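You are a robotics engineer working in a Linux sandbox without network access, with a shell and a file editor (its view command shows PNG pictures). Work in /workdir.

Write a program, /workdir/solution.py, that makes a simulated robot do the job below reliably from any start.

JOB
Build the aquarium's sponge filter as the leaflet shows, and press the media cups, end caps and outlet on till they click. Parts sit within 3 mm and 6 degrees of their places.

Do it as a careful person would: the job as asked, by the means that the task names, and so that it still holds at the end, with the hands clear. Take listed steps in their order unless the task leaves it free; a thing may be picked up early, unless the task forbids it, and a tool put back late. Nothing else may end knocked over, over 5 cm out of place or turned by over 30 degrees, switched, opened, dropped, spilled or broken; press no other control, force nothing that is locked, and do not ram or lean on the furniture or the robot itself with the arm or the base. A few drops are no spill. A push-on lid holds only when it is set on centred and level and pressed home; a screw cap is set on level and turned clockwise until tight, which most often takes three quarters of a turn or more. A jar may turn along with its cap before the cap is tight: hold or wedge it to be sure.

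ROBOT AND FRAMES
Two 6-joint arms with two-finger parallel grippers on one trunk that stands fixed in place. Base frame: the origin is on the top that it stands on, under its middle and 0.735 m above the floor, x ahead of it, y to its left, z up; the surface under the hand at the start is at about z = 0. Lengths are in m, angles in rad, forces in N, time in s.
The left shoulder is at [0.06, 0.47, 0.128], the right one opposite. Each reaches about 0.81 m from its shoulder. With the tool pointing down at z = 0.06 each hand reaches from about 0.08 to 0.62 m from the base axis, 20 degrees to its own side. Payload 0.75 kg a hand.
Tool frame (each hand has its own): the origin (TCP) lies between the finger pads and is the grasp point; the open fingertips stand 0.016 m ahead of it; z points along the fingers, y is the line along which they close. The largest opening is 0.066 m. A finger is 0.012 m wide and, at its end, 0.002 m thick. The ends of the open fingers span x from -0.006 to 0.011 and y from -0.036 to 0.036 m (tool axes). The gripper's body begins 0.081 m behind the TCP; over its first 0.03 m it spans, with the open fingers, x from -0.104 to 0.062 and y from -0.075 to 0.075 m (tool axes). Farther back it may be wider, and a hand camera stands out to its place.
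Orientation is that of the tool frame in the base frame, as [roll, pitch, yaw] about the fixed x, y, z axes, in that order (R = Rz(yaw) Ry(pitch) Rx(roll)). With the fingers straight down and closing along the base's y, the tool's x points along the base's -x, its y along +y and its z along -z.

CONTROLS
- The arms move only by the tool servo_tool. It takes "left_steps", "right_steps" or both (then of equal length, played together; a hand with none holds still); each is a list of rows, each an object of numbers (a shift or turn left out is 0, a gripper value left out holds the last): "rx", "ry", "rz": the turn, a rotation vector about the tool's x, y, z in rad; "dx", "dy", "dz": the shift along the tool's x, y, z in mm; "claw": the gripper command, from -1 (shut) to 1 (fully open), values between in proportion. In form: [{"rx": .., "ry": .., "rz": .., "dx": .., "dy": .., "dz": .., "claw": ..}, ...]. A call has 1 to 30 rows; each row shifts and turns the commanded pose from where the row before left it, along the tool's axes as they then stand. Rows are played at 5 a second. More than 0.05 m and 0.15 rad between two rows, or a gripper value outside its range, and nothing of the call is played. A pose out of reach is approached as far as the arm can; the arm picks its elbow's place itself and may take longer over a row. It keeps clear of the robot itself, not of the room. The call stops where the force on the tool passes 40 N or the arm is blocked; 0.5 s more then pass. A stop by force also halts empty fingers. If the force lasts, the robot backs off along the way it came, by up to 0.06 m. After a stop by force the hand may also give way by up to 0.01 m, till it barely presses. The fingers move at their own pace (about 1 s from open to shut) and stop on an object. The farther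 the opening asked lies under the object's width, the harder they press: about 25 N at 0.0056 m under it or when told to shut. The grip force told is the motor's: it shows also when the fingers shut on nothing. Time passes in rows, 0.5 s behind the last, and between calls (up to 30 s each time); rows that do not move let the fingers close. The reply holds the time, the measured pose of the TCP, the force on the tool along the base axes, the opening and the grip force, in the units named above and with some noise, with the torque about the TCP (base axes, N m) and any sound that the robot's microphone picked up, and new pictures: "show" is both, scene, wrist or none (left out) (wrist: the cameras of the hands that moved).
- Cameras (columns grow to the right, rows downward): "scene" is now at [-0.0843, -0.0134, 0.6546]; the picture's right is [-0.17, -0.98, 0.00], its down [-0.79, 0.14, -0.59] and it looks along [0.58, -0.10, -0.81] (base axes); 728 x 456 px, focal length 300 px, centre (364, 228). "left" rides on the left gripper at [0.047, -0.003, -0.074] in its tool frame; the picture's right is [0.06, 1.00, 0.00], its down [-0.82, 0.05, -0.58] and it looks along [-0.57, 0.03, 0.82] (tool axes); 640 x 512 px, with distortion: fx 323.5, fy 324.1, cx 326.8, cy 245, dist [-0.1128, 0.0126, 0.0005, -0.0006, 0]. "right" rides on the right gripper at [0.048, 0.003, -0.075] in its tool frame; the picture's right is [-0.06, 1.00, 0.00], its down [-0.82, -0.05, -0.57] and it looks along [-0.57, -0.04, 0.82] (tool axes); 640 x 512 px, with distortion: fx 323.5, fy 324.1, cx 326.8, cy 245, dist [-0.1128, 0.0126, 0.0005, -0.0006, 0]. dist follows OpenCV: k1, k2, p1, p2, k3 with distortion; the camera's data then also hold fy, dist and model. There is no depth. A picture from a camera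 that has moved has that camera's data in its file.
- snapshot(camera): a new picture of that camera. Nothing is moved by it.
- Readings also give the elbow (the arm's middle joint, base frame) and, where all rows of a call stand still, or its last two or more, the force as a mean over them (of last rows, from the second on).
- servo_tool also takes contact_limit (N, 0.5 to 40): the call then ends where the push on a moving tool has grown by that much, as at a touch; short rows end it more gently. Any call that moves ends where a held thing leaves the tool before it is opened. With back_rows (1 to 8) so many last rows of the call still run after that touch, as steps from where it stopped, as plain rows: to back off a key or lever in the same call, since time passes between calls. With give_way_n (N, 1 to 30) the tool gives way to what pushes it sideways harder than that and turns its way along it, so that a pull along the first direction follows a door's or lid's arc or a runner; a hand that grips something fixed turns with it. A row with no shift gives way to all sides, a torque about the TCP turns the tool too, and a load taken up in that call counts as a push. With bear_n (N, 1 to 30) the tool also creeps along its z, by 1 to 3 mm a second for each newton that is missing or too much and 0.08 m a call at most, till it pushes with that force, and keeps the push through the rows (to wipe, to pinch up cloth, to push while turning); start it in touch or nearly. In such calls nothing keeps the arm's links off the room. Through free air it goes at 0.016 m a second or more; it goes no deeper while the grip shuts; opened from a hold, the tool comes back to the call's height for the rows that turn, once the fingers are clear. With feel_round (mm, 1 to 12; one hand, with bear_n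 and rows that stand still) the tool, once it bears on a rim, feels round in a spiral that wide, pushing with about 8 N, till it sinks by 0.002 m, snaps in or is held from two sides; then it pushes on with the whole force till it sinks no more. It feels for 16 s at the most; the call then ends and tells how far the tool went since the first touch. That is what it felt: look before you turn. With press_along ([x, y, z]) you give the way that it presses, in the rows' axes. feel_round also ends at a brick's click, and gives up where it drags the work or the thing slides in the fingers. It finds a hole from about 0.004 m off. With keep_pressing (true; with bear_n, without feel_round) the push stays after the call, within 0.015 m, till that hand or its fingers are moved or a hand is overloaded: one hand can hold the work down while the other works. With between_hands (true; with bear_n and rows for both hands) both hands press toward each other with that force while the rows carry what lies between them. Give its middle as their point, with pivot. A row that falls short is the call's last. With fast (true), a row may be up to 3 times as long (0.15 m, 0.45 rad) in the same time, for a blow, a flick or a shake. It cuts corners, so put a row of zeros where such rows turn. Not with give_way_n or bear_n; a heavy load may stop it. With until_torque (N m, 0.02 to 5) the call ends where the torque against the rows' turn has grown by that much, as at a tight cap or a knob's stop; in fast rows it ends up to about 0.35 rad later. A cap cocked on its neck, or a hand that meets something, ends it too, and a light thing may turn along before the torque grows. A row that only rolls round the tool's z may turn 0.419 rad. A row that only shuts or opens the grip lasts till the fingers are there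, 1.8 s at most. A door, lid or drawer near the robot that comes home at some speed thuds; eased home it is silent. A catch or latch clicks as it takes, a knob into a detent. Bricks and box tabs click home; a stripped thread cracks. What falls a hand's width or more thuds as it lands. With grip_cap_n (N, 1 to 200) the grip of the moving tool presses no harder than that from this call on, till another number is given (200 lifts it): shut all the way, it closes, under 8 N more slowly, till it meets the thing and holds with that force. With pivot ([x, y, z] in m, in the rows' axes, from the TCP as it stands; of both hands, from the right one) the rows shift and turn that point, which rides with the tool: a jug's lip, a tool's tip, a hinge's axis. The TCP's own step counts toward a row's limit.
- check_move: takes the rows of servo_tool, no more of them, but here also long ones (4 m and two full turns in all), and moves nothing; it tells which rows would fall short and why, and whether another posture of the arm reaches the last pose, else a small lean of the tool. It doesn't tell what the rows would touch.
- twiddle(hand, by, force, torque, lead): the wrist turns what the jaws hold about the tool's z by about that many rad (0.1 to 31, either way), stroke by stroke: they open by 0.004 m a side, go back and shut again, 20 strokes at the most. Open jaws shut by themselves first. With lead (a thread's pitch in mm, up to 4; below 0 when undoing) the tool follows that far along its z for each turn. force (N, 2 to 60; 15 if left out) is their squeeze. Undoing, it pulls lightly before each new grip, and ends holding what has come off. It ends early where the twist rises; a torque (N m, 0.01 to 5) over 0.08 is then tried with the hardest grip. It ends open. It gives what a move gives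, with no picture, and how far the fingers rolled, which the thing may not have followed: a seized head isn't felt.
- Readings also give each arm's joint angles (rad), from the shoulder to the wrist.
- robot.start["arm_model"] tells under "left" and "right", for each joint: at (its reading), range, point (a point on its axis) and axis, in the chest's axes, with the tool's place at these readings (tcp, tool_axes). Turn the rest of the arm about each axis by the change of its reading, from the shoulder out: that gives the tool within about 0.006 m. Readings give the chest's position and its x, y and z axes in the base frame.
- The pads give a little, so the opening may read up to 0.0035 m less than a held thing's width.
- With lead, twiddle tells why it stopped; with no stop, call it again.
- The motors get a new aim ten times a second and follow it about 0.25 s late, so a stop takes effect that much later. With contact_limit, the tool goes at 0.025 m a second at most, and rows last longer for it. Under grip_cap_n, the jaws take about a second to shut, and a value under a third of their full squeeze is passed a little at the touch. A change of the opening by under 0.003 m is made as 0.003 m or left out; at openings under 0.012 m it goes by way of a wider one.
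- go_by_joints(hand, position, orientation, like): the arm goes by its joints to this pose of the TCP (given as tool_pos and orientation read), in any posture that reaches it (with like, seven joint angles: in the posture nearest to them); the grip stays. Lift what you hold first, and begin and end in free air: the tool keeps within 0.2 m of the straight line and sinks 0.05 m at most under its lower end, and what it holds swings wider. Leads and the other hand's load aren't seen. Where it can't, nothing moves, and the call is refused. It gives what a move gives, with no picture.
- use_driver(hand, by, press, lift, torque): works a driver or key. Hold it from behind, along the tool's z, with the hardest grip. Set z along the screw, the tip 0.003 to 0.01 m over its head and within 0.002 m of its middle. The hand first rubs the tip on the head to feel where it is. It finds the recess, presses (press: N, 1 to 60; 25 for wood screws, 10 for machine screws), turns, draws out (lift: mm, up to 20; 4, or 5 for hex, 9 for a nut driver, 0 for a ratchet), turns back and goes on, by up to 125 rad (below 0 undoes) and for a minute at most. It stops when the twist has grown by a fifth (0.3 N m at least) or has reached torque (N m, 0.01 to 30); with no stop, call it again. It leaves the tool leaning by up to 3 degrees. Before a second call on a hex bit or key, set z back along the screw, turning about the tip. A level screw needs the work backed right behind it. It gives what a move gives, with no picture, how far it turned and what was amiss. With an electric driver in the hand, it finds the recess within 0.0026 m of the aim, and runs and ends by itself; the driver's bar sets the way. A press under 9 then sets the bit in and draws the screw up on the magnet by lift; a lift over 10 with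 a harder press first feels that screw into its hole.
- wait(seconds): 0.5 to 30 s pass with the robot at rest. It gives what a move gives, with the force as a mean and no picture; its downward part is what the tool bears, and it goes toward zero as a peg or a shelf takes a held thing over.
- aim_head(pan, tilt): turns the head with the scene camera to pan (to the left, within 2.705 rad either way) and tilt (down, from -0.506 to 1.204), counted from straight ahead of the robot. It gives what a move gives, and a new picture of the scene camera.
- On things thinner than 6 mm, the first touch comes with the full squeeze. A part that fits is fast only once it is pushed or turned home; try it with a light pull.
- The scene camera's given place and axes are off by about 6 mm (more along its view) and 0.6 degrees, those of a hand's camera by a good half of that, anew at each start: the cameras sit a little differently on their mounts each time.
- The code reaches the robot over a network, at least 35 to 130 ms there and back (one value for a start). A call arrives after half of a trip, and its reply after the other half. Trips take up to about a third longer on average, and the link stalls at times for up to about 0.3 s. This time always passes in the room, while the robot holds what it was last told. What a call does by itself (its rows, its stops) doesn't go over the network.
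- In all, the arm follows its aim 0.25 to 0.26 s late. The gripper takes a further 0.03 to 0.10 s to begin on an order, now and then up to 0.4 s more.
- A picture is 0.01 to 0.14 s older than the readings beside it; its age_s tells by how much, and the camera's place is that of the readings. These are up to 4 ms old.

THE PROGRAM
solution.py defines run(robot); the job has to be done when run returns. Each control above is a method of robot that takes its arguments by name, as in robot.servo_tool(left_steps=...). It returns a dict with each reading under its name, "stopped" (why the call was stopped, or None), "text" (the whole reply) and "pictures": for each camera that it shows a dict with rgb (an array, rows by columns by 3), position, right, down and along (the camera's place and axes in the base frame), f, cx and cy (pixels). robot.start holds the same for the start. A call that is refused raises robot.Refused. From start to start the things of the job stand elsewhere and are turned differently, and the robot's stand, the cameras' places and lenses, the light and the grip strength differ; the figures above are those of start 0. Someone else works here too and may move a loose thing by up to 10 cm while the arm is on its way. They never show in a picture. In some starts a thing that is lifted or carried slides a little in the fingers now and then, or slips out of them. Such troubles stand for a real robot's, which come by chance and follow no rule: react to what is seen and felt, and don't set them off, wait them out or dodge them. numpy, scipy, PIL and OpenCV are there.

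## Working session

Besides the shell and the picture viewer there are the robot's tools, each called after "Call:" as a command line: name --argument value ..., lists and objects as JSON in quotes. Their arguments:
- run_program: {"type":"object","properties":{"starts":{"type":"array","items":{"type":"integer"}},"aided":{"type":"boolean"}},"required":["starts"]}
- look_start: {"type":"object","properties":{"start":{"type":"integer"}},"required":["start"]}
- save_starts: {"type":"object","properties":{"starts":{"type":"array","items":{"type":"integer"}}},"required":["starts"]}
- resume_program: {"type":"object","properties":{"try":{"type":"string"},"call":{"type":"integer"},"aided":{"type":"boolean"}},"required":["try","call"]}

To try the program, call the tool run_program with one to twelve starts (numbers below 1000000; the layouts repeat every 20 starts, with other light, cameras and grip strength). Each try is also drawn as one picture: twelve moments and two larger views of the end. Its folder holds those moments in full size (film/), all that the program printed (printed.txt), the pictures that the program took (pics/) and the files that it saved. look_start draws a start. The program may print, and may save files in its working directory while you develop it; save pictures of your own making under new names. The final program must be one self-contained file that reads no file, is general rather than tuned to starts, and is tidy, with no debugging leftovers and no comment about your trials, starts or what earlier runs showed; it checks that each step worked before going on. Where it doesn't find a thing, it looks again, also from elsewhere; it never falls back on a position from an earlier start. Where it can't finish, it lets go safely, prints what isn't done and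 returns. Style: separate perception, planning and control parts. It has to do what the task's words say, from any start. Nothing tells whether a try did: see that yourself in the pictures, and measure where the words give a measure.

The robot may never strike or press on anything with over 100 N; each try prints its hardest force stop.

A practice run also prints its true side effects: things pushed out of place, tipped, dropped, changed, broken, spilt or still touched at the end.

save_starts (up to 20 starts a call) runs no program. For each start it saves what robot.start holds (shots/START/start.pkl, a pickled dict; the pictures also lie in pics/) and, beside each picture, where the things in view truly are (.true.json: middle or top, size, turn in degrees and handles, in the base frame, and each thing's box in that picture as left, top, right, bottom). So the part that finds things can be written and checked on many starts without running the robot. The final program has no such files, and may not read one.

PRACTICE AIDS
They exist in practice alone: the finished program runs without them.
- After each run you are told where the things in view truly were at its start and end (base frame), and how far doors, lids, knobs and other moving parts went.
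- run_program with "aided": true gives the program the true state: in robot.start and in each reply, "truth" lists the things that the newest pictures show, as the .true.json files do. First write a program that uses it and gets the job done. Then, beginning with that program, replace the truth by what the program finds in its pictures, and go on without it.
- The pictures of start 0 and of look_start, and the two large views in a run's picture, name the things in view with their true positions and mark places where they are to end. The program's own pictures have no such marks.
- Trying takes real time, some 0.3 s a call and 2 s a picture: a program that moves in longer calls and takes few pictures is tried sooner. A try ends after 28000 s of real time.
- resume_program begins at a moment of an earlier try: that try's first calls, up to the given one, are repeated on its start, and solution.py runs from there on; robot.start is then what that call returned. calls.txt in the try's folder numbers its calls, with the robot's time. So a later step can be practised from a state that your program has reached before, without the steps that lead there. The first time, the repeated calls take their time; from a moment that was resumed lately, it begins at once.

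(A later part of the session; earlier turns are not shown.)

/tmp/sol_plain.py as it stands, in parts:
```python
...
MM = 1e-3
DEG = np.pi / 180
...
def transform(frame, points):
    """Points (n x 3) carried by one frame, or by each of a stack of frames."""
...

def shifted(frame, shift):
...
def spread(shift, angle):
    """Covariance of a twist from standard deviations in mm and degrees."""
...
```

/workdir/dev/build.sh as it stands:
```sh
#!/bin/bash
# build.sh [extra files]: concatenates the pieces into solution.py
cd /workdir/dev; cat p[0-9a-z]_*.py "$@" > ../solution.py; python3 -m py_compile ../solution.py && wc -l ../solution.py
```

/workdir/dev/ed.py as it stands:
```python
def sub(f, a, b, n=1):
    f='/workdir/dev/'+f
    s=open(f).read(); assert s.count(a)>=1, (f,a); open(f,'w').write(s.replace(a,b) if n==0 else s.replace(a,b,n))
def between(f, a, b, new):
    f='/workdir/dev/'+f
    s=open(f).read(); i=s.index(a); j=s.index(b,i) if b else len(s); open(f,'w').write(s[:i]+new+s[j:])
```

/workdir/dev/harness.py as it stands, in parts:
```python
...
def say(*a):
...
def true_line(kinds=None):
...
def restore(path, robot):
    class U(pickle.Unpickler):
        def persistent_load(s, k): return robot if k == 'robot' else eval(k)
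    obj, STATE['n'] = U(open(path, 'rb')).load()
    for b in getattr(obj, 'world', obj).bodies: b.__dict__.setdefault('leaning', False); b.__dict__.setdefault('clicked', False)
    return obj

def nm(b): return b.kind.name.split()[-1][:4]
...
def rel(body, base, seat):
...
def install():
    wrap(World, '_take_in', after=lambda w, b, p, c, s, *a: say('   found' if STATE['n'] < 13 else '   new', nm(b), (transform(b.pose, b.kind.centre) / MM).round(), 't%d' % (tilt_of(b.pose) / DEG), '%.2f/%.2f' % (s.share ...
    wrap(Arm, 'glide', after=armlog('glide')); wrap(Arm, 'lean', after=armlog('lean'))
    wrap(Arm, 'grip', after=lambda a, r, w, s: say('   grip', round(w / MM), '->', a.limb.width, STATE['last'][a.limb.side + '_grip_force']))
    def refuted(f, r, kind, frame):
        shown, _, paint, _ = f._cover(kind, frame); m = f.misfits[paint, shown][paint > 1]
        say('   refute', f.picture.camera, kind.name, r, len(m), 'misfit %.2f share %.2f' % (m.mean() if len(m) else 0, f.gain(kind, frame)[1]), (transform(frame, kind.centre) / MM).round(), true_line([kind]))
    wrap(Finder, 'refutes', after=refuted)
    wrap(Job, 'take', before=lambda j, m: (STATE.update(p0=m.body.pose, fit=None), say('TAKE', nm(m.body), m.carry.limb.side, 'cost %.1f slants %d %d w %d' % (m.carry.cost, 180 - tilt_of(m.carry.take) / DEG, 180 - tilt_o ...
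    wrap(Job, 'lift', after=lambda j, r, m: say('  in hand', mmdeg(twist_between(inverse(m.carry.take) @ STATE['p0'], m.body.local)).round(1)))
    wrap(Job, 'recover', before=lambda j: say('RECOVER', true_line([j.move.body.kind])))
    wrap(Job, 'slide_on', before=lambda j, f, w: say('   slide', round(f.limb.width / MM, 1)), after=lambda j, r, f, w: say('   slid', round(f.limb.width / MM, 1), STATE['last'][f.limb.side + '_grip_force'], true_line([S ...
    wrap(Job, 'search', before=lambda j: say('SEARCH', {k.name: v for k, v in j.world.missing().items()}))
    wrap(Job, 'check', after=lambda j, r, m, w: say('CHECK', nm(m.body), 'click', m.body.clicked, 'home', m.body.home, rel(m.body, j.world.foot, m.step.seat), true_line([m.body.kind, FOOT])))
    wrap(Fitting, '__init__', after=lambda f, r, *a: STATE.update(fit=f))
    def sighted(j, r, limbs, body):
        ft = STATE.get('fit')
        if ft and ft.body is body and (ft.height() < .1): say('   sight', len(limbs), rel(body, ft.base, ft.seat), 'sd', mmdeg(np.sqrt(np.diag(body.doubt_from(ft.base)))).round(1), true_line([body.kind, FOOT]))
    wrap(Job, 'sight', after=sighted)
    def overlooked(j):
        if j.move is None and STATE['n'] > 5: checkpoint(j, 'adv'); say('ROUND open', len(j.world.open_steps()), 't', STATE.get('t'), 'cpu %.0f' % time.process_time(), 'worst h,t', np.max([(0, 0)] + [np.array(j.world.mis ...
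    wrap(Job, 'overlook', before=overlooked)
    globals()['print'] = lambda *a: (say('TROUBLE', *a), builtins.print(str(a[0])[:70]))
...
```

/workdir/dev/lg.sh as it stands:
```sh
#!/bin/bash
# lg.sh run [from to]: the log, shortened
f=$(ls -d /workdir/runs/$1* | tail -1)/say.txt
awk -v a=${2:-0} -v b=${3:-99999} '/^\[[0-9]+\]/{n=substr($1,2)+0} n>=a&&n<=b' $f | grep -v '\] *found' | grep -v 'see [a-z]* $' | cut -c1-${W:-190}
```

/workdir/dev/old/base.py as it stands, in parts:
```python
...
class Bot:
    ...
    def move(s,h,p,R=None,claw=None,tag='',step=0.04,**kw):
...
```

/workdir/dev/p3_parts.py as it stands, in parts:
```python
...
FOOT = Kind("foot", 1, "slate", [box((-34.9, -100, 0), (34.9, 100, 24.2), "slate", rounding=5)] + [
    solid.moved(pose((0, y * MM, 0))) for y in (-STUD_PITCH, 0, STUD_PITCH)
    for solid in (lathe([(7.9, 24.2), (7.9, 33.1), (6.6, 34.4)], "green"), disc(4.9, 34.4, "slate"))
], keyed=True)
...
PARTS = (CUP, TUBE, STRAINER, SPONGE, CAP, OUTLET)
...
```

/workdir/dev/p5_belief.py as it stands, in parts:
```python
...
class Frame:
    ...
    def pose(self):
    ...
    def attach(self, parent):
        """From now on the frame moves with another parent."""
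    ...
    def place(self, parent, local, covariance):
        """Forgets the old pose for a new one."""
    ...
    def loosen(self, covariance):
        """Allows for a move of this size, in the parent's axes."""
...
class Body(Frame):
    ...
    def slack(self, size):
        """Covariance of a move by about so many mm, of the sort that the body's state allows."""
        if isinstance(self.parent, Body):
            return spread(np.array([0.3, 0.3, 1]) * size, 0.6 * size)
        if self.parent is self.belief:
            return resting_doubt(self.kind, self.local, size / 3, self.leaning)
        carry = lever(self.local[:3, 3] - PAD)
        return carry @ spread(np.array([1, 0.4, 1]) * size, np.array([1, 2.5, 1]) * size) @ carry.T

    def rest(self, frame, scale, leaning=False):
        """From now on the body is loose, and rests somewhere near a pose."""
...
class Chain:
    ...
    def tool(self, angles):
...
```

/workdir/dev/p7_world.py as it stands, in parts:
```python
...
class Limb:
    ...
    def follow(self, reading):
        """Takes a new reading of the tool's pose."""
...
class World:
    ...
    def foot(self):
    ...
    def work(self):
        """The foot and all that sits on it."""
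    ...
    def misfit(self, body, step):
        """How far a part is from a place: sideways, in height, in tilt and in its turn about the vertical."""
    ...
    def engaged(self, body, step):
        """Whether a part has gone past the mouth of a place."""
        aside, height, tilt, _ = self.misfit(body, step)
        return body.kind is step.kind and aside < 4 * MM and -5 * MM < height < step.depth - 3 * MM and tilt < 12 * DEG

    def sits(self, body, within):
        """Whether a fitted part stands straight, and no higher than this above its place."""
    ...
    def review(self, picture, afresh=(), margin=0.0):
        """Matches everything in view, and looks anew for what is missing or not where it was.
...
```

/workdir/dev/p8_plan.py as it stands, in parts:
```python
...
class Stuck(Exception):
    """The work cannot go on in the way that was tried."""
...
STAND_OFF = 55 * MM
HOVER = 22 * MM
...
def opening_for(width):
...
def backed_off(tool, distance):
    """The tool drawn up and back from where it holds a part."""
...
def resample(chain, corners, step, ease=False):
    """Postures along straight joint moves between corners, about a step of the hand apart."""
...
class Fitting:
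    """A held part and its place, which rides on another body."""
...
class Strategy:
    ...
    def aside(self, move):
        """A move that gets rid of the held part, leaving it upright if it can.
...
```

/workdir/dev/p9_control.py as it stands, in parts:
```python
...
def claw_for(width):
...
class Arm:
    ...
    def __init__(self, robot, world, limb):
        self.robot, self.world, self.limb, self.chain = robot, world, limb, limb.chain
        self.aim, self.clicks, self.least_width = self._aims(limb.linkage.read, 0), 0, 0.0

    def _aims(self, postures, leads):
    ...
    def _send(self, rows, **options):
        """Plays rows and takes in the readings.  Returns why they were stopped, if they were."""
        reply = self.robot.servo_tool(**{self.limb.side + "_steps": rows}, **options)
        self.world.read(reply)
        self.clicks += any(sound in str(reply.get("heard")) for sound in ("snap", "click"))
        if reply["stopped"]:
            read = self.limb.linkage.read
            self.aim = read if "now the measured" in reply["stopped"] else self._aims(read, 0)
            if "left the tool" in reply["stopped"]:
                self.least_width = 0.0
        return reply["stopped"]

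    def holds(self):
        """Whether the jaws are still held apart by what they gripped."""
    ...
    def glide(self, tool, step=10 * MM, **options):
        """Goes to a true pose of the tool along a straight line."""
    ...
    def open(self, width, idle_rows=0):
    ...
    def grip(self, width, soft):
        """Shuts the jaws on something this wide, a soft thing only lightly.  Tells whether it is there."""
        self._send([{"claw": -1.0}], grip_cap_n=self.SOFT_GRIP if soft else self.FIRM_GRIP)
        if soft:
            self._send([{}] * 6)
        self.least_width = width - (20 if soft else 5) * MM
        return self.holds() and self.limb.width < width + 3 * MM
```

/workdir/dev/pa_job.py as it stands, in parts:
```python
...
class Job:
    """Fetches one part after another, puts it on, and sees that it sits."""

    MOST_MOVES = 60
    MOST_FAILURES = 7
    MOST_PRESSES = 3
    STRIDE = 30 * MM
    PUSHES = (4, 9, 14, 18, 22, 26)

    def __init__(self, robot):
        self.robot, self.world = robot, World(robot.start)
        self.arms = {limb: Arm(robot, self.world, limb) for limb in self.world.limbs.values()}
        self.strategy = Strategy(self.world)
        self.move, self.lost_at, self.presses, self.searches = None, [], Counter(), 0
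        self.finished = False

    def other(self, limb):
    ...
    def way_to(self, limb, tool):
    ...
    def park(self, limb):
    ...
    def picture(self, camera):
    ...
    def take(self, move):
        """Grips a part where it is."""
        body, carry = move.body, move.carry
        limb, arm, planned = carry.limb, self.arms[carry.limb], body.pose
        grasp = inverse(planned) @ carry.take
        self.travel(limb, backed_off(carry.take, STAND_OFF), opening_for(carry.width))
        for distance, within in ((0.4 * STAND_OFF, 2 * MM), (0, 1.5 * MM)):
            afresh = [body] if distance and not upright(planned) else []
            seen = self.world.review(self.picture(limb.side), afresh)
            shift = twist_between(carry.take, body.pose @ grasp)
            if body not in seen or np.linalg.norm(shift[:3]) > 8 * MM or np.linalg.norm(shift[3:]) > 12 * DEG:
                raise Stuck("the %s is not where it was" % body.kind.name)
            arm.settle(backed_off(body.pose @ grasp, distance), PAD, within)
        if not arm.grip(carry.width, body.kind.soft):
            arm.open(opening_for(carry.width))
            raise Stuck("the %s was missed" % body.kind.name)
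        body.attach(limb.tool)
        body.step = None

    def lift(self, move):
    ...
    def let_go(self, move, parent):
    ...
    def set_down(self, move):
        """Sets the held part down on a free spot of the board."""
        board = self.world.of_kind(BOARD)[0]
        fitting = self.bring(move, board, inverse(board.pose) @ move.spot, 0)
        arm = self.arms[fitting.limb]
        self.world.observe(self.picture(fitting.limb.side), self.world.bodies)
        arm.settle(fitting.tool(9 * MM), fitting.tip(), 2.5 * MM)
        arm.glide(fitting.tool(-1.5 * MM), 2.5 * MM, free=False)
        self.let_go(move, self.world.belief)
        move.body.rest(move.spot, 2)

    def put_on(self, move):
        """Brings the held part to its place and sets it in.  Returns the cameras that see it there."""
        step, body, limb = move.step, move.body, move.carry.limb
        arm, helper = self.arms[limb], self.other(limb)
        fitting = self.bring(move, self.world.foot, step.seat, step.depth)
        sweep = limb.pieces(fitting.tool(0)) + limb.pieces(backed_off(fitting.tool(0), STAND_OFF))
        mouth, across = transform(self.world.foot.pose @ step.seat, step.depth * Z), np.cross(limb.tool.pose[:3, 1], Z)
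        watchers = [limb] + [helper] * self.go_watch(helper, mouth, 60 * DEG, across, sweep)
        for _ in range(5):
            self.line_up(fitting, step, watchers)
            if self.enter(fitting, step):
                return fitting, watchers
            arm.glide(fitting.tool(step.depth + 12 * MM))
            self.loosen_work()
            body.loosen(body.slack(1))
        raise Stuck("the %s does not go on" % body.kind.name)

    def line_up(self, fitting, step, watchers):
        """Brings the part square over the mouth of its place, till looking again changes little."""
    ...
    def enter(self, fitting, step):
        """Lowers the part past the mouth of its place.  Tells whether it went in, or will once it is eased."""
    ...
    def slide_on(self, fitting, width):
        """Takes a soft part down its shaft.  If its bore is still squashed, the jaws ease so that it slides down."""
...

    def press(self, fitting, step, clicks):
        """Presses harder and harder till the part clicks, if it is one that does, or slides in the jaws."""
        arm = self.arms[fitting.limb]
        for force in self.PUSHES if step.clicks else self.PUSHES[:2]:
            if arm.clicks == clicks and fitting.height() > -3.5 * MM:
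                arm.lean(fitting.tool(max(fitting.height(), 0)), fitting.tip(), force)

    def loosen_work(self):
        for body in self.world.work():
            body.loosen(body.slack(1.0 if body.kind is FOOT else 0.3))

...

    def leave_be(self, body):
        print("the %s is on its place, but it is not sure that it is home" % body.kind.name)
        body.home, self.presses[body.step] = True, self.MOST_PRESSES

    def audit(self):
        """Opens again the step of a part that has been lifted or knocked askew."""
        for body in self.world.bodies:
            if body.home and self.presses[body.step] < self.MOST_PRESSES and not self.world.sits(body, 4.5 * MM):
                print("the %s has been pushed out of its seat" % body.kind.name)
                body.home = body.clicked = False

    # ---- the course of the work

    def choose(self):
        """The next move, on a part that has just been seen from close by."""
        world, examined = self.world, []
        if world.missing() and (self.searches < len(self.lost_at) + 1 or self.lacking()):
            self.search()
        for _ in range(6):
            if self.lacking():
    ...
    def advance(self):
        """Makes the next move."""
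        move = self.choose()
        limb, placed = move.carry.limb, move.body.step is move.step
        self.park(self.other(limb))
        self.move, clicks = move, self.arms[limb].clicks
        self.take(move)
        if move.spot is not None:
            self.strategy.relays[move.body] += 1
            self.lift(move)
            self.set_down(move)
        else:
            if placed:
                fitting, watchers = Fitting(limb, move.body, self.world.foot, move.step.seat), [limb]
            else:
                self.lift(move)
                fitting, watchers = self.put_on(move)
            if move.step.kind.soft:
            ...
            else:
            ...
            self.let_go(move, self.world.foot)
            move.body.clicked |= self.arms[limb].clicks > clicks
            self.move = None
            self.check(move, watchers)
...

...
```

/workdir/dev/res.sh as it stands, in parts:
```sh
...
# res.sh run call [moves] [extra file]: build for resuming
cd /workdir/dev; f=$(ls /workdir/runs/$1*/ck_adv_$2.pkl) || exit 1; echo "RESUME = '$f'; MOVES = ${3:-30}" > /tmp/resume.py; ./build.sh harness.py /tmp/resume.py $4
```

```bash
cd /workdir/dev; W=200 ./lg.sh 023_start78 101 184 | head -80; for s in 80 84; do grep -B7 -m1 "pushed out" ../runs/023_start$s/say.txt | cut -c1-170; done
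```

```text
[102]   see right cup:0.94/107/2.2 cup:0.94/56/0.4
[103]   see left foot:0.79/277/4.2 cup:0.61/99/3.0 cup:0.81/140/2.9
[103]    sight 2 [-0.2  6.2 34.   0.  -1.1  0. ] sd [0.4 0.3 0.3 0.2 0.4 1. ] cup [339, 0, 56] t0; cup [339, -122, 89] t1; foot [339, -64, 26] t0
[104]      glide  [-1.3  0.7 22.2  0.2 -0.1  0. ] F [0.4, 1.8, 3.2] w 0.0483 33.3
[105]      glide  [ 0.2  0.  21.3 -0.1  0.2  0. ] F [-5.2, -6.6, 0.1] w 0.0483 32.4
[106]   see right cup:0.88/50/0.9 cup:0.91/95/1.6
[107]   see left cup:0.67/102/3.3 cup:0.69/135/0.8
[107]    sight 2 [-0.2 -0.2 21.1 -0.5  0.4  0. ] sd [0.3 0.2 0.2 0.2 0.3 0.8] cup [339, 0, 56] t0; cup [339, -128, 77] t1; foot [339, -64, 26] t0
[108]      glide  [ 0.5  0.1 16.1 -0.4  0.4  0. ] F [-0.1, 2.0, 3.5] w 0.0483 32.6
[109]      glide  [-0.  -0.4  3.6 -0.   0.1  0. ] F [-2.4, -3.3, 0.7] w 0.0483 32.5
[110]      lean 4 [-0.1 -0.5  2.  -0.   0.1  0. ] F [1.8, 2.7, 9.4] w 0.0483 32.7
[111]      lean 9 [ 0.  -0.3  1.7 -0.   0.   0. ] F [0.0, -0.6, 16.6] w 0.0483 32.6
[112]    << servo_tool None ['heard: snap']
[112]      lean 14 [ 0.4  0.1  0.9 -0.  -0.2  0. ] F [1.6, 1.8, 24.0] w 0.0483 33.3
[113]      lean 0 [ 0.5 -0.1  1.   0.1 -0.2  0. ] F [-2.4, -3.2, -2.0] w 0.0483 33.1
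[117]   see left cup:0.59/103/4.0 cap:0.66/34/4.5
[117] CHECK cup click True home True [ 0.1 -0.3 -1.9  5.6 -1.1  0. ] cup [339, 0, 56] t0; cup [339, -128, 56] t0; foot [339, -64, 26] t0
[117] ROUND open 8 t 348.9 cpu 139 worst h,t [0.4 5.7]
[121] TROUBLE the media cup has been pushed out of its seat
[123] TAKE cup right cost 0.2 slants 19 20 w 50 in place [ 341. -126.   56.] t0 cup [339, 0, 56] t0; cup [339, -128, 56] t0
[125]   see right foot:0.78/227/5.5 cup:0.96/77/5.4
[127]   see right foot:0.83/193/5.8 cup:0.90/97/4.1
[129]    grip 50 -> 0.0486 32.8
[130]      lean 4 [-0.5 -0.5  0.6 -0.4  0.3  0. ] F [-3.6, -3.9, 8.2] w 0.0486 32.3
[131]      lean 9 [-0.7 -0.5  0.5 -0.2  0.3  0. ] F [-1.3, -2.0, 16.7] w 0.0486 32.3
[132]      lean 14 [-0.9 -0.5  0.4 -0.2  0.2  0. ] F [0.7, -0.5, 17.9] w 0.0486 32.8
[133]      lean 18 [-1.2 -0.5  0.3  0.   0.1  0. ] F [1.8, 1.1, 21.8] w 0.0486 32.8
[134]      lean 22 [-1.6 -0.7  0.   0.1  0.2  0. ] F [2.1, 1.4, 23.9] w 0.0486 32.2
[135]      lean 26 [-4.6 -3.9 -5.   1.1  1.1  0. ] F [3.4, 2.3, 26.5] w 0.0474 33.0
[136]      lean 0 [-5.7 -4.  -4.5  1.4  1.2  0. ] F [-5.0, -7.9, -3.9] w 0.0474 33.1
[139]   see right foot:0.56/168/5.8
[139] CHECK cup click False home False [-0.9 -7.   1.4 -1.   0.1  0. ] cup [338, -7, 56] t0; cup [335, -135, 56] t0; foot [336, -71, 26] t0
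[139] ROUND open 9 t 416.2 cpu 156 worst h,t [0.  1.7]
[143]   see right !cup:0.40/22/3.1
[143]    refute right media cup False 149 misfit 0.58 share 0.02 [341.  -5.  53.] cup [338, -7, 56] t0; cup [335, -135, 56] t0
[143] TAKE cup right cost 0.2 slants 20 20 w 50  [ 337. -134.   56.] t1 cup [338, -7, 56] t0; cup [335, -135, 56] t0
[145]   see right foot:0.73/193/5.6
[147]   see right foot:0.79/194/4.6
[149]    grip 50 -> 0.0486 32.9
[151]   see right foot:0.55/155/5.8 cup:0.86/104/2.5
[151]   in hand [ 4.7  0.1 -5.2  0.1  7.2  0.4]
[155]   see right !foot:0.04/201/1.2 !cup:0.00/80/0.0 cup:0.80/111/2.0
[156]   see left !foot:0.06/173/0.6 cup:0.63/104/1.3 !cup:0.00/37/0.0
[156]    sight 2 [ 2.2  1.  36.7 -5.8 -0.8  0. ] sd [0.9 0.8 0.8 0.3 0.3 1.1] cup [233, -208, 78] t6; cup [337, -134, 90] t6; foot [288, -171, 54] t6
[156] TROUBLE the foot is not where it was
[156] RECOVER cup [233, -208, 78] t6; cup [337, -134, 90] t6
[157]      glide  [ 1.6 -0.8 41.4 -5.5 -0.5  0. ] F [1.6, 2.4, -9.9] w 0.0486 32.8
[160]   see right !foot:0.00/260/0.3 cup:0.67/149/4.7 !outl:0.02/91/0.7
[161]    << servo_tool stopped in row 12 (right hand): the force on the tool passed its limit at 40 N (the readings are from after the stop); the commanded pose is now the measured one []
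[161] TROUBLE the right arm stopped in row 12 (right hand): the force on the tool passed its limit at 40 N (the readings are from after the stop); the commanded pose is now the measured one
[161] RECOVER cup [192, -286, 92] t19; cup [310, -239, 72] t19
[162]      glide  [15.4  8.1 53.3 -2.7 -5.4  0. ] F [1.0, 1.2, -12.9] w 0.0483 32.0
[164]   see right !boar:0.48/80/0.9 !foot:0.00/268/0.0 cup:0.64/154/4.8 !outl:0.00/95/0.1
[165]    << servo_tool stopped in row 13 (right hand): the force on the tool passed its limit at 40 N (the readings are from after the stop); the commanded pose is now the measured one []
[165] TROUBLE the right arm stopped in row 13 (right hand): the force on the tool passed its limit at 40 N (the readings are from after the stop); the commanded pose is now the measured one
[165] RECOVER cup [192, -294, 73] t10; cup [312, -248, 68] t10
[166]      glide  [17.1 -2.6 53.8 -3.9 -2.4  0. ] F [2.2, 1.1, -15.0] w 0.0483 31.3
[168]   see right !boar:0.46/95/0.6 !foot:0.00/134/0.0 !outl:0.07/118/0.7
[169]      glide  [ 2.7 -0.9 22.3 -0.7  0.1  0. ] F [-6.5, -8.2, 23.5] w 0.0477 30.5
[170]    << servo_tool stopped in row 7 (right hand): the force on the tool passed its limit at 40 N (the readings are from after the stop); the commanded pose is now the measured one []
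[170] TROUBLE the right arm stopped in row 7 (right hand): the force on the tool passed its limit at 40 N (the readings are from after the stop); the commanded pose is now the measured one
[170] RECOVER cup [186, -303, 56] t0; cup [300, -245, 56] t0
[171]      glide  [ 4.9  0.4 52.8 -1.1 -0.7  0. ] F [1.4, 1.0, -13.8] w 0.0477 30.2
[174]   see right !cup:0.43/148/1.9
[175]      glide  [ 2.4  4.8 24.1 -1.5 -1.   0. ] F [0.3, 2.0, 10.1] w 0.0474 29.4
[176]      glide  [ 2.5  5.9 23.6 -1.8 -1.5  0. ] F [1.6, 5.2, 13.0] w 0.0474 29.6
[177]      glide  [ 2.3  5.9 23.3 -1.4 -1.6  0. ] F [1.0, 4.8, 13.5] w 0.0477 29.3
[178]      glide  [ 1.9  5.9 23.2 -1.2 -2.   0. ] F [5.7, 15.7, 17.4] w 0.0477 29.2
[179]      glide  [ 1.8  6.5 22.7 -0.3 -2.5  0. ] F [-2.4, -6.0, 24.1] w 0.0477 30.0
[180]      lean 0 [ 2.1  6.1 22.7 -0.2 -2.4  0. ] F [-1.6, -1.8, 8.5] w 0.0477 30.6
[182] ROUND open 9 t 521.8 cpu 176 worst h,t [1.6 1.9]
[184]   see scene !foot:0.00/134/0.0 !cup:0.03/34/0.1 !outl:0.00/41/0.0
[184]    refute scene foot True 3349 misfit 0.81 share -0.77 [339. -68.  24.] foot [239, 206, 26] t0
[184]    refute scene outlet True 342 misfit 0.99 share -0.93 [ 254. -161.   22.] outlet [279, -192, 21] t90
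[184]    new foot [237. 208.  26.] t0 0.56/0.64  foot [239, 206, 26] t0
[184]    new outl [ 280. -191.   21.] t89 0.79/1.00  outlet [279, -192, 21] t90
[95]      lean 18 [-2.6  1.7 -0.6  0.3 -0.4  0. ] F [-3.2, 3.3, 16.6] w 0.0489 32.4
[96]      lean 0 [-3.1  2.1 -0.2  0.4 -0.6  0. ] F [-5.6, 9.0, -4.9] w 0.0489 33.0
[99]   see left stra:0.98/105/5.3
[100]   see right foot:0.84/172/4.9 cup:0.79/99/4.7 spon:0.78/56/4.8
[100] CHECK cup click True home True [-0.1 -0.1 -2.7  5.5  0.7  0. ] cup [337, -77, 56] t0; cup [339, 51, 56] t0; foot [338, -13, 26] t0
[100] ROUND open 8 t 284.2 cpu 102 worst h,t [0.4 5.6]
[104]   see scene 
[104] TROUBLE the media cup has been pushed out of its seat
[126]      lean 9 [-1.3 -0.5 -0.   0.4 -0.   0. ] F [1.5, 1.1, 17.5] w 0.0164 27.8
[127]      lean 0 [-1.6 -0.3  0.2  0.5 -0.   0. ] F [-1.7, -0.8, 0.1] w 0.0164 27.6
[130]   see right 
[131]   see left tube:0.86/340/4.5
[131] CHECK tube click False home True [ 0.1 -0.3 -0.8 -0.4  0.   0. ] tube [337, -17, 113] t0; foot [337, -17, 26] t0
[131] ROUND open 7 t 345.9 cpu 113 worst h,t [0.1 5.3]
[134]   see scene 
[134] TROUBLE the media cup has been pushed out of its seat
```

```bash
cd /workdir/dev; n=$(grep -m1 TROUBLE ../runs/023_start73/say.txt | sed 's/\[\([0-9]*\)\].*/\1/'); echo $n; W=175 ./lg.sh 023_start73 $((n-62)) $((n+2)) | grep -v ' see ' | head -70
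```

```text
203
[141] CHECK stra click False home True [ 0.1  0.1  0.4 -0.4  0.   0. ] strainer [338, 49, 111] t0; strainer [489, -219, 20] t95; foot [338, -16, 26] t0
[141] ROUND open 6 t 340.1 cpu 91 worst h,t [0.4 0.6]
[147] TAKE stra right cost 3.7 slants 24 69 w 15  [ 488. -218.   21.] t94 strainer [338, 49, 111] t0; strainer [489, -219, 20] t95
[150]    refute right media cup False 369 misfit 0.56 share 0.29 [334.  50.  56.] cup [338, -80, 56] t0; cup [337, 48, 56] t0
[154]    grip 16 -> 0.0147 24.7
[156]   in hand [ 0.  -0.3 -2.7  0.4 -0.5  0.4]
[162]    sight 2 [-2.2 -1.2 31.3 -0.2  1.1  0. ] sd [0.3 0.3 0.3 0.2 0.2 1.7] strainer [338, 49, 111] t0; strainer [338, -80, 143] t0; foot [338, -16, 26] t0
[163]      glide  [-1.6  0.4 21.9  0.3  0.   0. ] F [-0.1, 0.7, 2.6] w 0.0147 25.2
[164]      glide  [-1.6  0.3 21.7  0.3  0.   0. ] F [0.9, 5.9, -0.1] w 0.0147 24.5
[165]      glide  [-0.2  1.  22.8 -0.3 -0.4  0. ] F [-0.8, 2.6, 0.8] w 0.0147 25.6
[167]    sight 2 [ 0.2  1.8 23.4 -0.  -0.3  0. ] sd [0.3 0.3 0.3 0.2 0.2 1.6] strainer [338, 49, 111] t0; strainer [340, -78, 135] t1; foot [338, -16, 26] t0
[168]      glide  [-0.2  0.4 15.8 -0.   0.   0. ] F [0.5, 1.1, 3.0] w 0.0147 25.1
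[169]      glide  [ 0.5  0.1  9.8 -0.6  0.2  0. ] F [-2.5, -0.1, 9.0] w 0.0147 25.7
[170]      lean 4 [ 0.1  0.   8.9 -0.2  0.7  0. ] F [-1.7, -0.3, 8.7] w 0.0147 25.1
[171]      glide  [-0.9  0.1 22.6  0.1  0.1  0. ] F [0.7, 1.7, -6.3] w 0.0147 24.9
[173]    sight 2 [-1.2  0.7 23.3  0.4  0.5  0. ] sd [0.3 0.3 0.3 0.2 0.2 1.7] strainer [338, 49, 111] t0; strainer [340, -78, 135] t1; foot [338, -15, 26] t0
[175]    sight 2 [-1.2  0.8 23.9  0.4  0.5  0. ] sd [0.2 0.3 0.3 0.2 0.2 1.6] strainer [338, 49, 111] t0; strainer [340, -78, 136] t1; foot [338, -15, 26] t0
[176]      glide  [-0.1  0.1 17.6  0.1 -0.   0. ] F [-0.6, 1.2, 3.9] w 0.0147 25.5
[177]      glide  [ 0.9  0.7  9.9 -0.3  0.2  0. ] F [-2.8, -0.6, 8.9] w 0.0147 25.6
[178]      lean 4 [ 0.1 -0.4  8.5 -0.1  0.6  0. ] F [-2.2, 1.1, 9.0] w 0.0147 24.9
[179]      glide  [-0.1 -1.1 22.8 -0.2  0.4  0. ] F [0.9, 1.0, -7.2] w 0.0147 25.1
[181]    sight 2 [-1.  -0.7 23.4 -0.2  0.4  0. ] sd [0.3 0.3 0.3 0.2 0.2 1.7] strainer [338, 50, 111] t0; strainer [341, -79, 135] t1; foot [339, -15, 26] t0
[183]    sight 2 [-0.9 -0.4 24.  -0.2  0.4  0. ] sd [0.2 0.3 0.3 0.2 0.2 1.6] strainer [338, 50, 111] t0; strainer [341, -79, 135] t1; foot [339, -15, 26] t0
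[184]      glide  [ 0.3  0.  17.2 -0.  -0.1  0. ] F [-1.1, 0.2, 4.0] w 0.0147 24.3
[185]      glide  [ 0.4  0.4 10.6 -0.3 -0.1  0. ] F [-2.0, -0.1, 8.0] w 0.0147 25.0
[186]      lean 4 [-0.5 -0.5  8.9  0.1  0.3  0. ] F [-1.5, -2.3, 8.4] w 0.0147 25.0
[187]      glide  [-0.7 -0.5 22.4  0.   0.1  0. ] F [1.0, 1.3, -7.4] w 0.0147 25.3
[189]    sight 2 [-0.8  0.3 23.   0.4  0.2  0. ] sd [0.3 0.3 0.3 0.2 0.2 1.6] strainer [339, 50, 111] t0; strainer [341, -78, 134] t1; foot [339, -14, 26] t0
[191]    sight 2 [-0.6  0.5 23.7  0.3  0.2  0. ] sd [0.3 0.3 0.3 0.2 0.2 1.6] strainer [339, 50, 111] t0; strainer [341, -78, 135] t1; foot [339, -14, 26] t0
[192]      glide  [-0.5  0.8 17.5  0.1 -0.3  0. ] F [0.3, 1.1, 3.7] w 0.0147 25.3
[193]      glide  [-0.3  1.  10.7 -0.5 -0.1  0. ] F [-1.9, 0.3, 7.9] w 0.0147 24.9
[194]      lean 4 [-0.2  1.1 10.7 -0.5 -0.   0. ] F [-1.5, 4.0, 8.6] w 0.0147 25.4
[195]      glide  [-0.4 -0.2 23.7 -0.2 -0.2  0. ] F [0.9, 0.8, -7.0] w 0.0147 24.4
[197]    sight 2 [ 0.2  0.6 24.4 -0.1 -0.2  0. ] sd [0.3 0.3 0.3 0.2 0.2 1.7] strainer [339, 50, 111] t0; strainer [342, -78, 135] t2; foot [339, -14, 26] t0
[199]    sight 2 [ 0.3  0.7 24.8 -0.1 -0.2  0. ] sd [0.3 0.3 0.3 0.2 0.2 1.6] strainer [339, 50, 111] t0; strainer [342, -78, 136] t2; foot [339, -14, 26] t0
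[200]      glide  [ 0.   0.4 19.5 -0.   0.   0. ] F [-0.7, 0.0, 2.9] w 0.0147 24.6
[201]      glide  [ 0.3  0.5 10.4 -0.6 -0.1  0. ] F [-2.4, -3.6, 8.5] w 0.0147 25.4
[202]      lean 4 [ 0.3  0.5 10.4 -0.5  0.2  0. ] F [-0.9, -1.1, 7.7] w 0.0147 24.6
[203]      glide  [ 0.4  0.9 23.7 -0.1 -0.1  0. ] F [-0.5, 1.6, -6.0] w 0.0147 25.7
[203] TROUBLE the strainer does not go on
[203] RECOVER strainer [339, 50, 111] t0; strainer [342, -77, 135] t2
[204]      glide  [ 0.4  1.8 35.4 -0.1 -0.1  0. ] F [0.6, 2.5, -5.8] w 0.0147 25.3
```

```bash
cd /workdir/dev; cat > /tmp/e.py <<'E'
import sys; sys.path.insert(0,'/workdir/dev')
from ed import *
J='pa_job.py'; W='p7_world.py'
sub(J,'''        for _ in range(5):
            self.line_up(fitting, step, watchers)
''','''        for aside in self.TRIES:
            fitting.seat = shifted(step.seat, aside)
            self.line_up(fitting, step, watchers)
''')
sub(J,'''    PUSHES = (4, 9, 14, 18, 22, 26)
''','''    TRIES = np.array([0 * X, 0 * X, -X, X, -Y, Y]) * 1.4 * MM
    PUSHES = (4, 9, 14, 18, 22, 26)
''')
sub(J,'''        for force in self.PUSHES if step.clicks else self.PUSHES[:2]:''','''        for force in self.PUSHES if step.clicks and not fitting.body.clicked else self.PUSHES[:2]:''')
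between(J,'    def loosen_work','    def leave_be','''    def loosen_work(self, dragged=0.0):
        """Allows for the work having been pushed a little, and the foot dragged by about so much."""
        for body in self.world.work():
            body.loosen(body.slack(1.0 + dragged / MM if body.kind is FOOT else 0.3))

    def check(self, move, watchers):
        """Looks whether a part that has just been let go sits on its place."""
        world, step, body = self.world, move.step, move.body
        self.loosen_work(world.misfit(body, step)[0])
        height, tilt = (0.4, 0.4) if body.clicked else (3, 1.5)
        body.place(world.foot, step.seat, spread(np.array([0.4, 0.4, height]), np.array([tilt, tilt, 4])))
        body.step = step
        seen = [body in world.review(self.picture(limb.side)) for limb in watchers]
        if body not in world.bodies:
            self.lost_at.append(body.pose[:2, 3])
            raise Stuck("the %s has not stayed on" % body.kind.name)
        self.presses[step] += 1
        down = body.clicked or any(seen) and world.sits(body, 2.5 * MM)
        body.home = down and body.clicked == step.clicks and world.misfit(body, step)[3] < 4 * DEG
        if down and not body.home and self.presses[step] >= self.MOST_PRESSES:
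            self.leave_be(body)
        if not down and not world.engaged(body, step):
            body.rest(body.pose, 1, leaning=True)

''')
between(J,'    def audit(self)','    # ---- the course','''    def audit(self):
        """Opens again the step of a part that has been lifted or knocked askew.  One that has clicked is fast."""
        for body in self.world.bodies:
            if (body.home and not body.clicked and self.presses[body.step] < self.MOST_PRESSES
                    and not self.world.sits(body, 4.5 * MM)):
                print("the %s has been pushed out of its seat" % body.kind.name)
                body.home = False

''')
sub(J,'''            move.body.clicked |= self.arms[limb].clicks > clicks
''','''            move.body.clicked |= move.step.clicks and self.arms[limb].clicks > clicks
''')
sub('p5_belief.py','''            return spread(np.array([0.3, 0.3, 1]) * size, 0.6 * size)
''','''            return spread(0.1 * size, 0.1 * size) if self.clicked else spread(np.array([0.3, 0.3, 1]) * size, 0.6 * size)
''')
sub(W,'aside < 4 * MM and','aside < 9 * MM and')
sub('harness.py',"np.max([(0, 0)] + [np.array(j.world.misfit(b, b.step)[1:3]) / (MM, DEG) for b in j.world.bodies if b.home], 0).round(1))","np.max([(0, 0)] + [np.array(j.world.misfit(b, b.step)[1:3]) / (MM, DEG) for b in j.world.bodies if b.home and not b.clicked], 0).round(1))")
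E
python3 /tmp/e.py; sed -n '/def advance/,/def inspect/p' pa_job.py
```

```text
    def advance(self):
        """Makes the next move."""
        move = self.choose()
        limb, placed = move.carry.limb, move.body.step is move.step
        self.park(self.other(limb))
        self.move, clicks = move, self.arms[limb].clicks
        self.take(move)
        if move.spot is not None:
            self.strategy.relays[move.body] += 1
            self.lift(move)
            self.set_down(move)
        else:
            if placed:
                fitting, watchers = Fitting(limb, move.body, self.world.foot, move.step.seat), [limb]
            else:
                self.lift(move)
                fitting, watchers = self.put_on(move)
            if move.step.kind.soft:
                self.slide_on(fitting, move.carry.width)
            else:
                self.press(fitting, move.step, clicks)
            self.let_go(move, self.world.foot)
            move.body.clicked |= move.step.clicks and self.arms[limb].clicks > clicks
            self.move = None
            self.check(move, watchers)
        self.move = None

    def recover(self):
        """After a mishap: frees the hand and takes it out of the way."""
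        move, body, limb = self.move, self.move.body, self.move.carry.limb
        arm = self.arms[limb]
        held = body.parent is limb.tool and arm.holds()
        self.strategy.shunned.append(limb.tool.pose if body.parent is limb.tool else move.carry.take)
        if held:
            clear = self.world.foot.pose @ move.step.seat @ pose((move.step.depth + HOVER) * Z)
            arm.glide(shifted(limb.tool.pose, np.clip(clear[2, 3] - body.pose[2, 3], 10 * MM, 0.1) * Z))
            self.park(self.other(limb))
            self.set_down(self.strategy.aside(move))
        else:
            if body.parent is limb.tool:
                self.world.bodies.remove(body)
                self.lost_at.append(body.pose[:2, 3])
                self.loosen_work()
            arm.open(opening_for(move.carry.width))
            arm.glide(backed_off(limb.tool.pose, STAND_OFF))
        self.move = None

    def inspect(self):
```

```bash
cd /workdir/dev; cat > /tmp/e.py <<'E'
import sys; sys.path.insert(0,'/workdir/dev')
from ed import *
J='pa_job.py'; C='p9_control.py'
sub(C,"self.aim, self.clicks, self.least_width = self._aims(limb.linkage.read, 0), 0, 0.0","self.aim, self.clicked, self.least_width = self._aims(limb.linkage.read, 0), False, 0.0")
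sub(C,"self.clicks += any(","self.clicked |= any(")
sub(C,"        self.least_width = width - (20 if soft else 5) * MM\n","        self.clicked, self.least_width = False, width - (20 if soft else 5) * MM\n")
sub(J,'''        body.attach(limb.tool)
        body.step = None
''','''        body.attach(limb.tool)
''')
sub(J,'''            if self.enter(fitting, step):
                return''','''            if self.enter(fitting, step):
                body.step = step
                return''')
sub(J,"def press(self, fitting, step, clicks):","def press(self, fitting, step):")
sub(J,"if arm.clicks == clicks and fitting","if not arm.clicked and fitting")
sub(J,'''    def check(self, move, watchers):
        """Looks whether a part that has just been let go sits on its place."""
        world, step, body = self.world, move.step, move.body
''','''    def leave_on(self, move, watchers):
        """Lets go of a part that is on its place."""
        move.body.clicked |= move.step.clicks and self.arms[move.carry.limb].clicked
        self.let_go(move, self.world.foot)
        self.move = None
        self.check(move.body, move.step, watchers)

    def check(self, body, step, watchers):
        """Looks whether a part that has just been let go is home."""
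        world = self.world
''')
sub(J,'''        body.step = step
        seen = [''','''        seen = [''')
between(J,'    def advance(self)','    def inspect','''    def advance(self):
        """Makes the next move."""
        move = self.choose()
        limb = move.carry.limb
        self.park(self.other(limb))
        self.move = move
        self.take(move)
        if move.spot is not None:
            self.strategy.relays[move.body] += 1
            self.lift(move)
            self.set_down(move)
            return
        if move.body.step:
            fitting, watchers = Fitting(limb, move.body, self.world.foot, move.step.seat), [limb]
        else:
            self.lift(move)
            fitting, watchers = self.put_on(move)
        if move.step.kind.soft:
            self.slide_on(fitting, move.carry.width)
        else:
            self.press(fitting, move.step)
        self.leave_on(move, watchers)

    def recover(self):
        """After a mishap: frees the hand and takes it out of the way.  A part on its place stays there."""
        move, body, limb = self.move, self.move.body, self.move.carry.limb
        arm, taken = self.arms[limb], body.parent is limb.tool
        self.strategy.shunned.append(limb.tool.pose if taken else move.carry.take)
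        if taken and body.step:
            self.leave_on(move, [limb])
        elif taken and arm.holds():
            clear = self.world.foot.pose @ move.step.seat @ pose((move.step.depth + HOVER) * Z)
            arm.glide(shifted(limb.tool.pose, np.clip(clear[2, 3] - body.pose[2, 3], 10 * MM, 0.1) * Z))
            self.park(self.other(limb))
            self.set_down(self.strategy.aside(move))
        else:
            if taken:
                self.world.bodies.remove(body)
                self.lost_at.append(body.pose[:2, 3])
                self.loosen_work()
            arm.open(opening_for(move.carry.width))
            arm.glide(backed_off(limb.tool.pose, STAND_OFF))
            self.move = None

''')
sub(J,'''        move.body.rest(move.spot, 2)
''','''        move.body.rest(move.spot, 2)
        self.move = None
''')
sub('harness.py',"after=lambda j, r, m, w: say('CHECK', nm(m.body), 'click', m.body.clicked, 'home', m.body.home, rel(m.body, j.world.foot, m.step.seat), true_line([m.body.kind, FOOT])))","after=lambda j, r, b, st, w: say('CHECK', nm(b), 'click', b.clicked, 'home', b.home, rel(b, j.world.foot, st.seat), true_line([b.kind, FOOT])))")
sub('harness.py',"    return obj\n","    for a in getattr(obj, 'arms', {}).values(): a.__dict__.setdefault('clicked', False)\n    return obj\n")
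E
python3 /tmp/e.py; ./build.sh harness.py; python3 smoke.py 2>&1 | tail -1
```

```text
2228 ../solution.py
smoke ok
```

```bash
cd /workdir/dev; cat > chaos.py <<'E'

# ---- development only: drops parts on purpose, to try the recovery
CHAOS = dict(plan=None, p=0.45)
def chaos_plan(job):
    if CHAOS['plan'] is None:
        r = CHAOS['r'] = np.random.default_rng(int(abs(job.robot.start['pictures']['scene']['position'][0]) * 1e7) + CHAOS.get('salt', 0))
        CHAOS['plan'] = {k: (r.choice(['lift', 'carry', 'hover'], p=[.4, .45, .15]), r.integers(k.count)) for k in PARTS if r.random() < CHAOS['p']}
        say('CHAOS PLAN', {k.name: v for k, v in CHAOS['plan'].items()})
    return CHAOS['plan']
def due(job, when):
    m = job.move
    if not m or m.body.parent is not m.carry.limb.tool: return False
    plan = chaos_plan(job); k = m.body.kind
    done = sum(b.kind is k and b.home for b in job.world.bodies)
    if k in plan and plan[k][0] == when and done >= plan[k][1]: del plan[k]; return True
def drop(job, when):
    m = job.move; arm = job.arms[m.carry.limb]; keep = arm.least_width
    say('CHAOS DROP', when, nm(m.body), (transform(m.body.pose, m.body.kind.centre) / MM).round())
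    arm._send([{'claw': claw_for(m.carry.width + 8 * MM)}] + [{}] * 5); arm.least_width = 0
    raise Stuck('chaos drop ' + when + ' ' + nm(m.body))
_lift, _travel, _line_up = Job.lift, Job.travel, Job.line_up
def lift(job, move):
    _lift(job, move)
    if due(job, 'lift'): drop(job, 'lift')
def travel(job, limb, tool, width=None):
    if job.move and limb is job.move.carry.limb and due(job, 'carry'):
        corners = job.way_to(limb, tool)
        path = resample(limb.chain, corners, 10 * MM)[0]
        job.arms[limb].follow(path[:max(2, int(len(path) * CHAOS['r'].uniform(0.1, 0.8)))], job.STRIDE)
        drop(job, 'carry')
    _travel(job, limb, tool, width)
def line_up(job, *a):
    if due(job, 'hover'): drop(job, 'hover')
    _line_up(job, *a)
Job.lift, Job.travel, Job.line_up = lift, travel, line_up
E
./build.sh harness.py chaos.py; python3 smoke.py 2>&1 | tail -1
cat > sum.sh <<'E'
#!/bin/bash
# sum.sh run: one block per try: drops, where the part landed, troubles
for d in /workdir/runs/$1_*; do echo "== $(basename $d) clicks $(grep -c 'heard: snap' $d/say.txt) $(grep ROUND $d/say.txt | tail -1 | cut -d' ' -f1-6)"
grep -h "CHAOS DROP\|TROUBLE\|RECOVER\|Error" $d/say.txt | grep -v "chaos drop\|not done" | cut -c1-${W:-120} | awk '{k=$0; sub(/^\[[0-9]+\] /,"",k); if(k!=p) print; p=k}' | head -${N:-14}; done
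E
chmod +x sum.sh
```

```text
2263 ../solution.py
smoke ok
```

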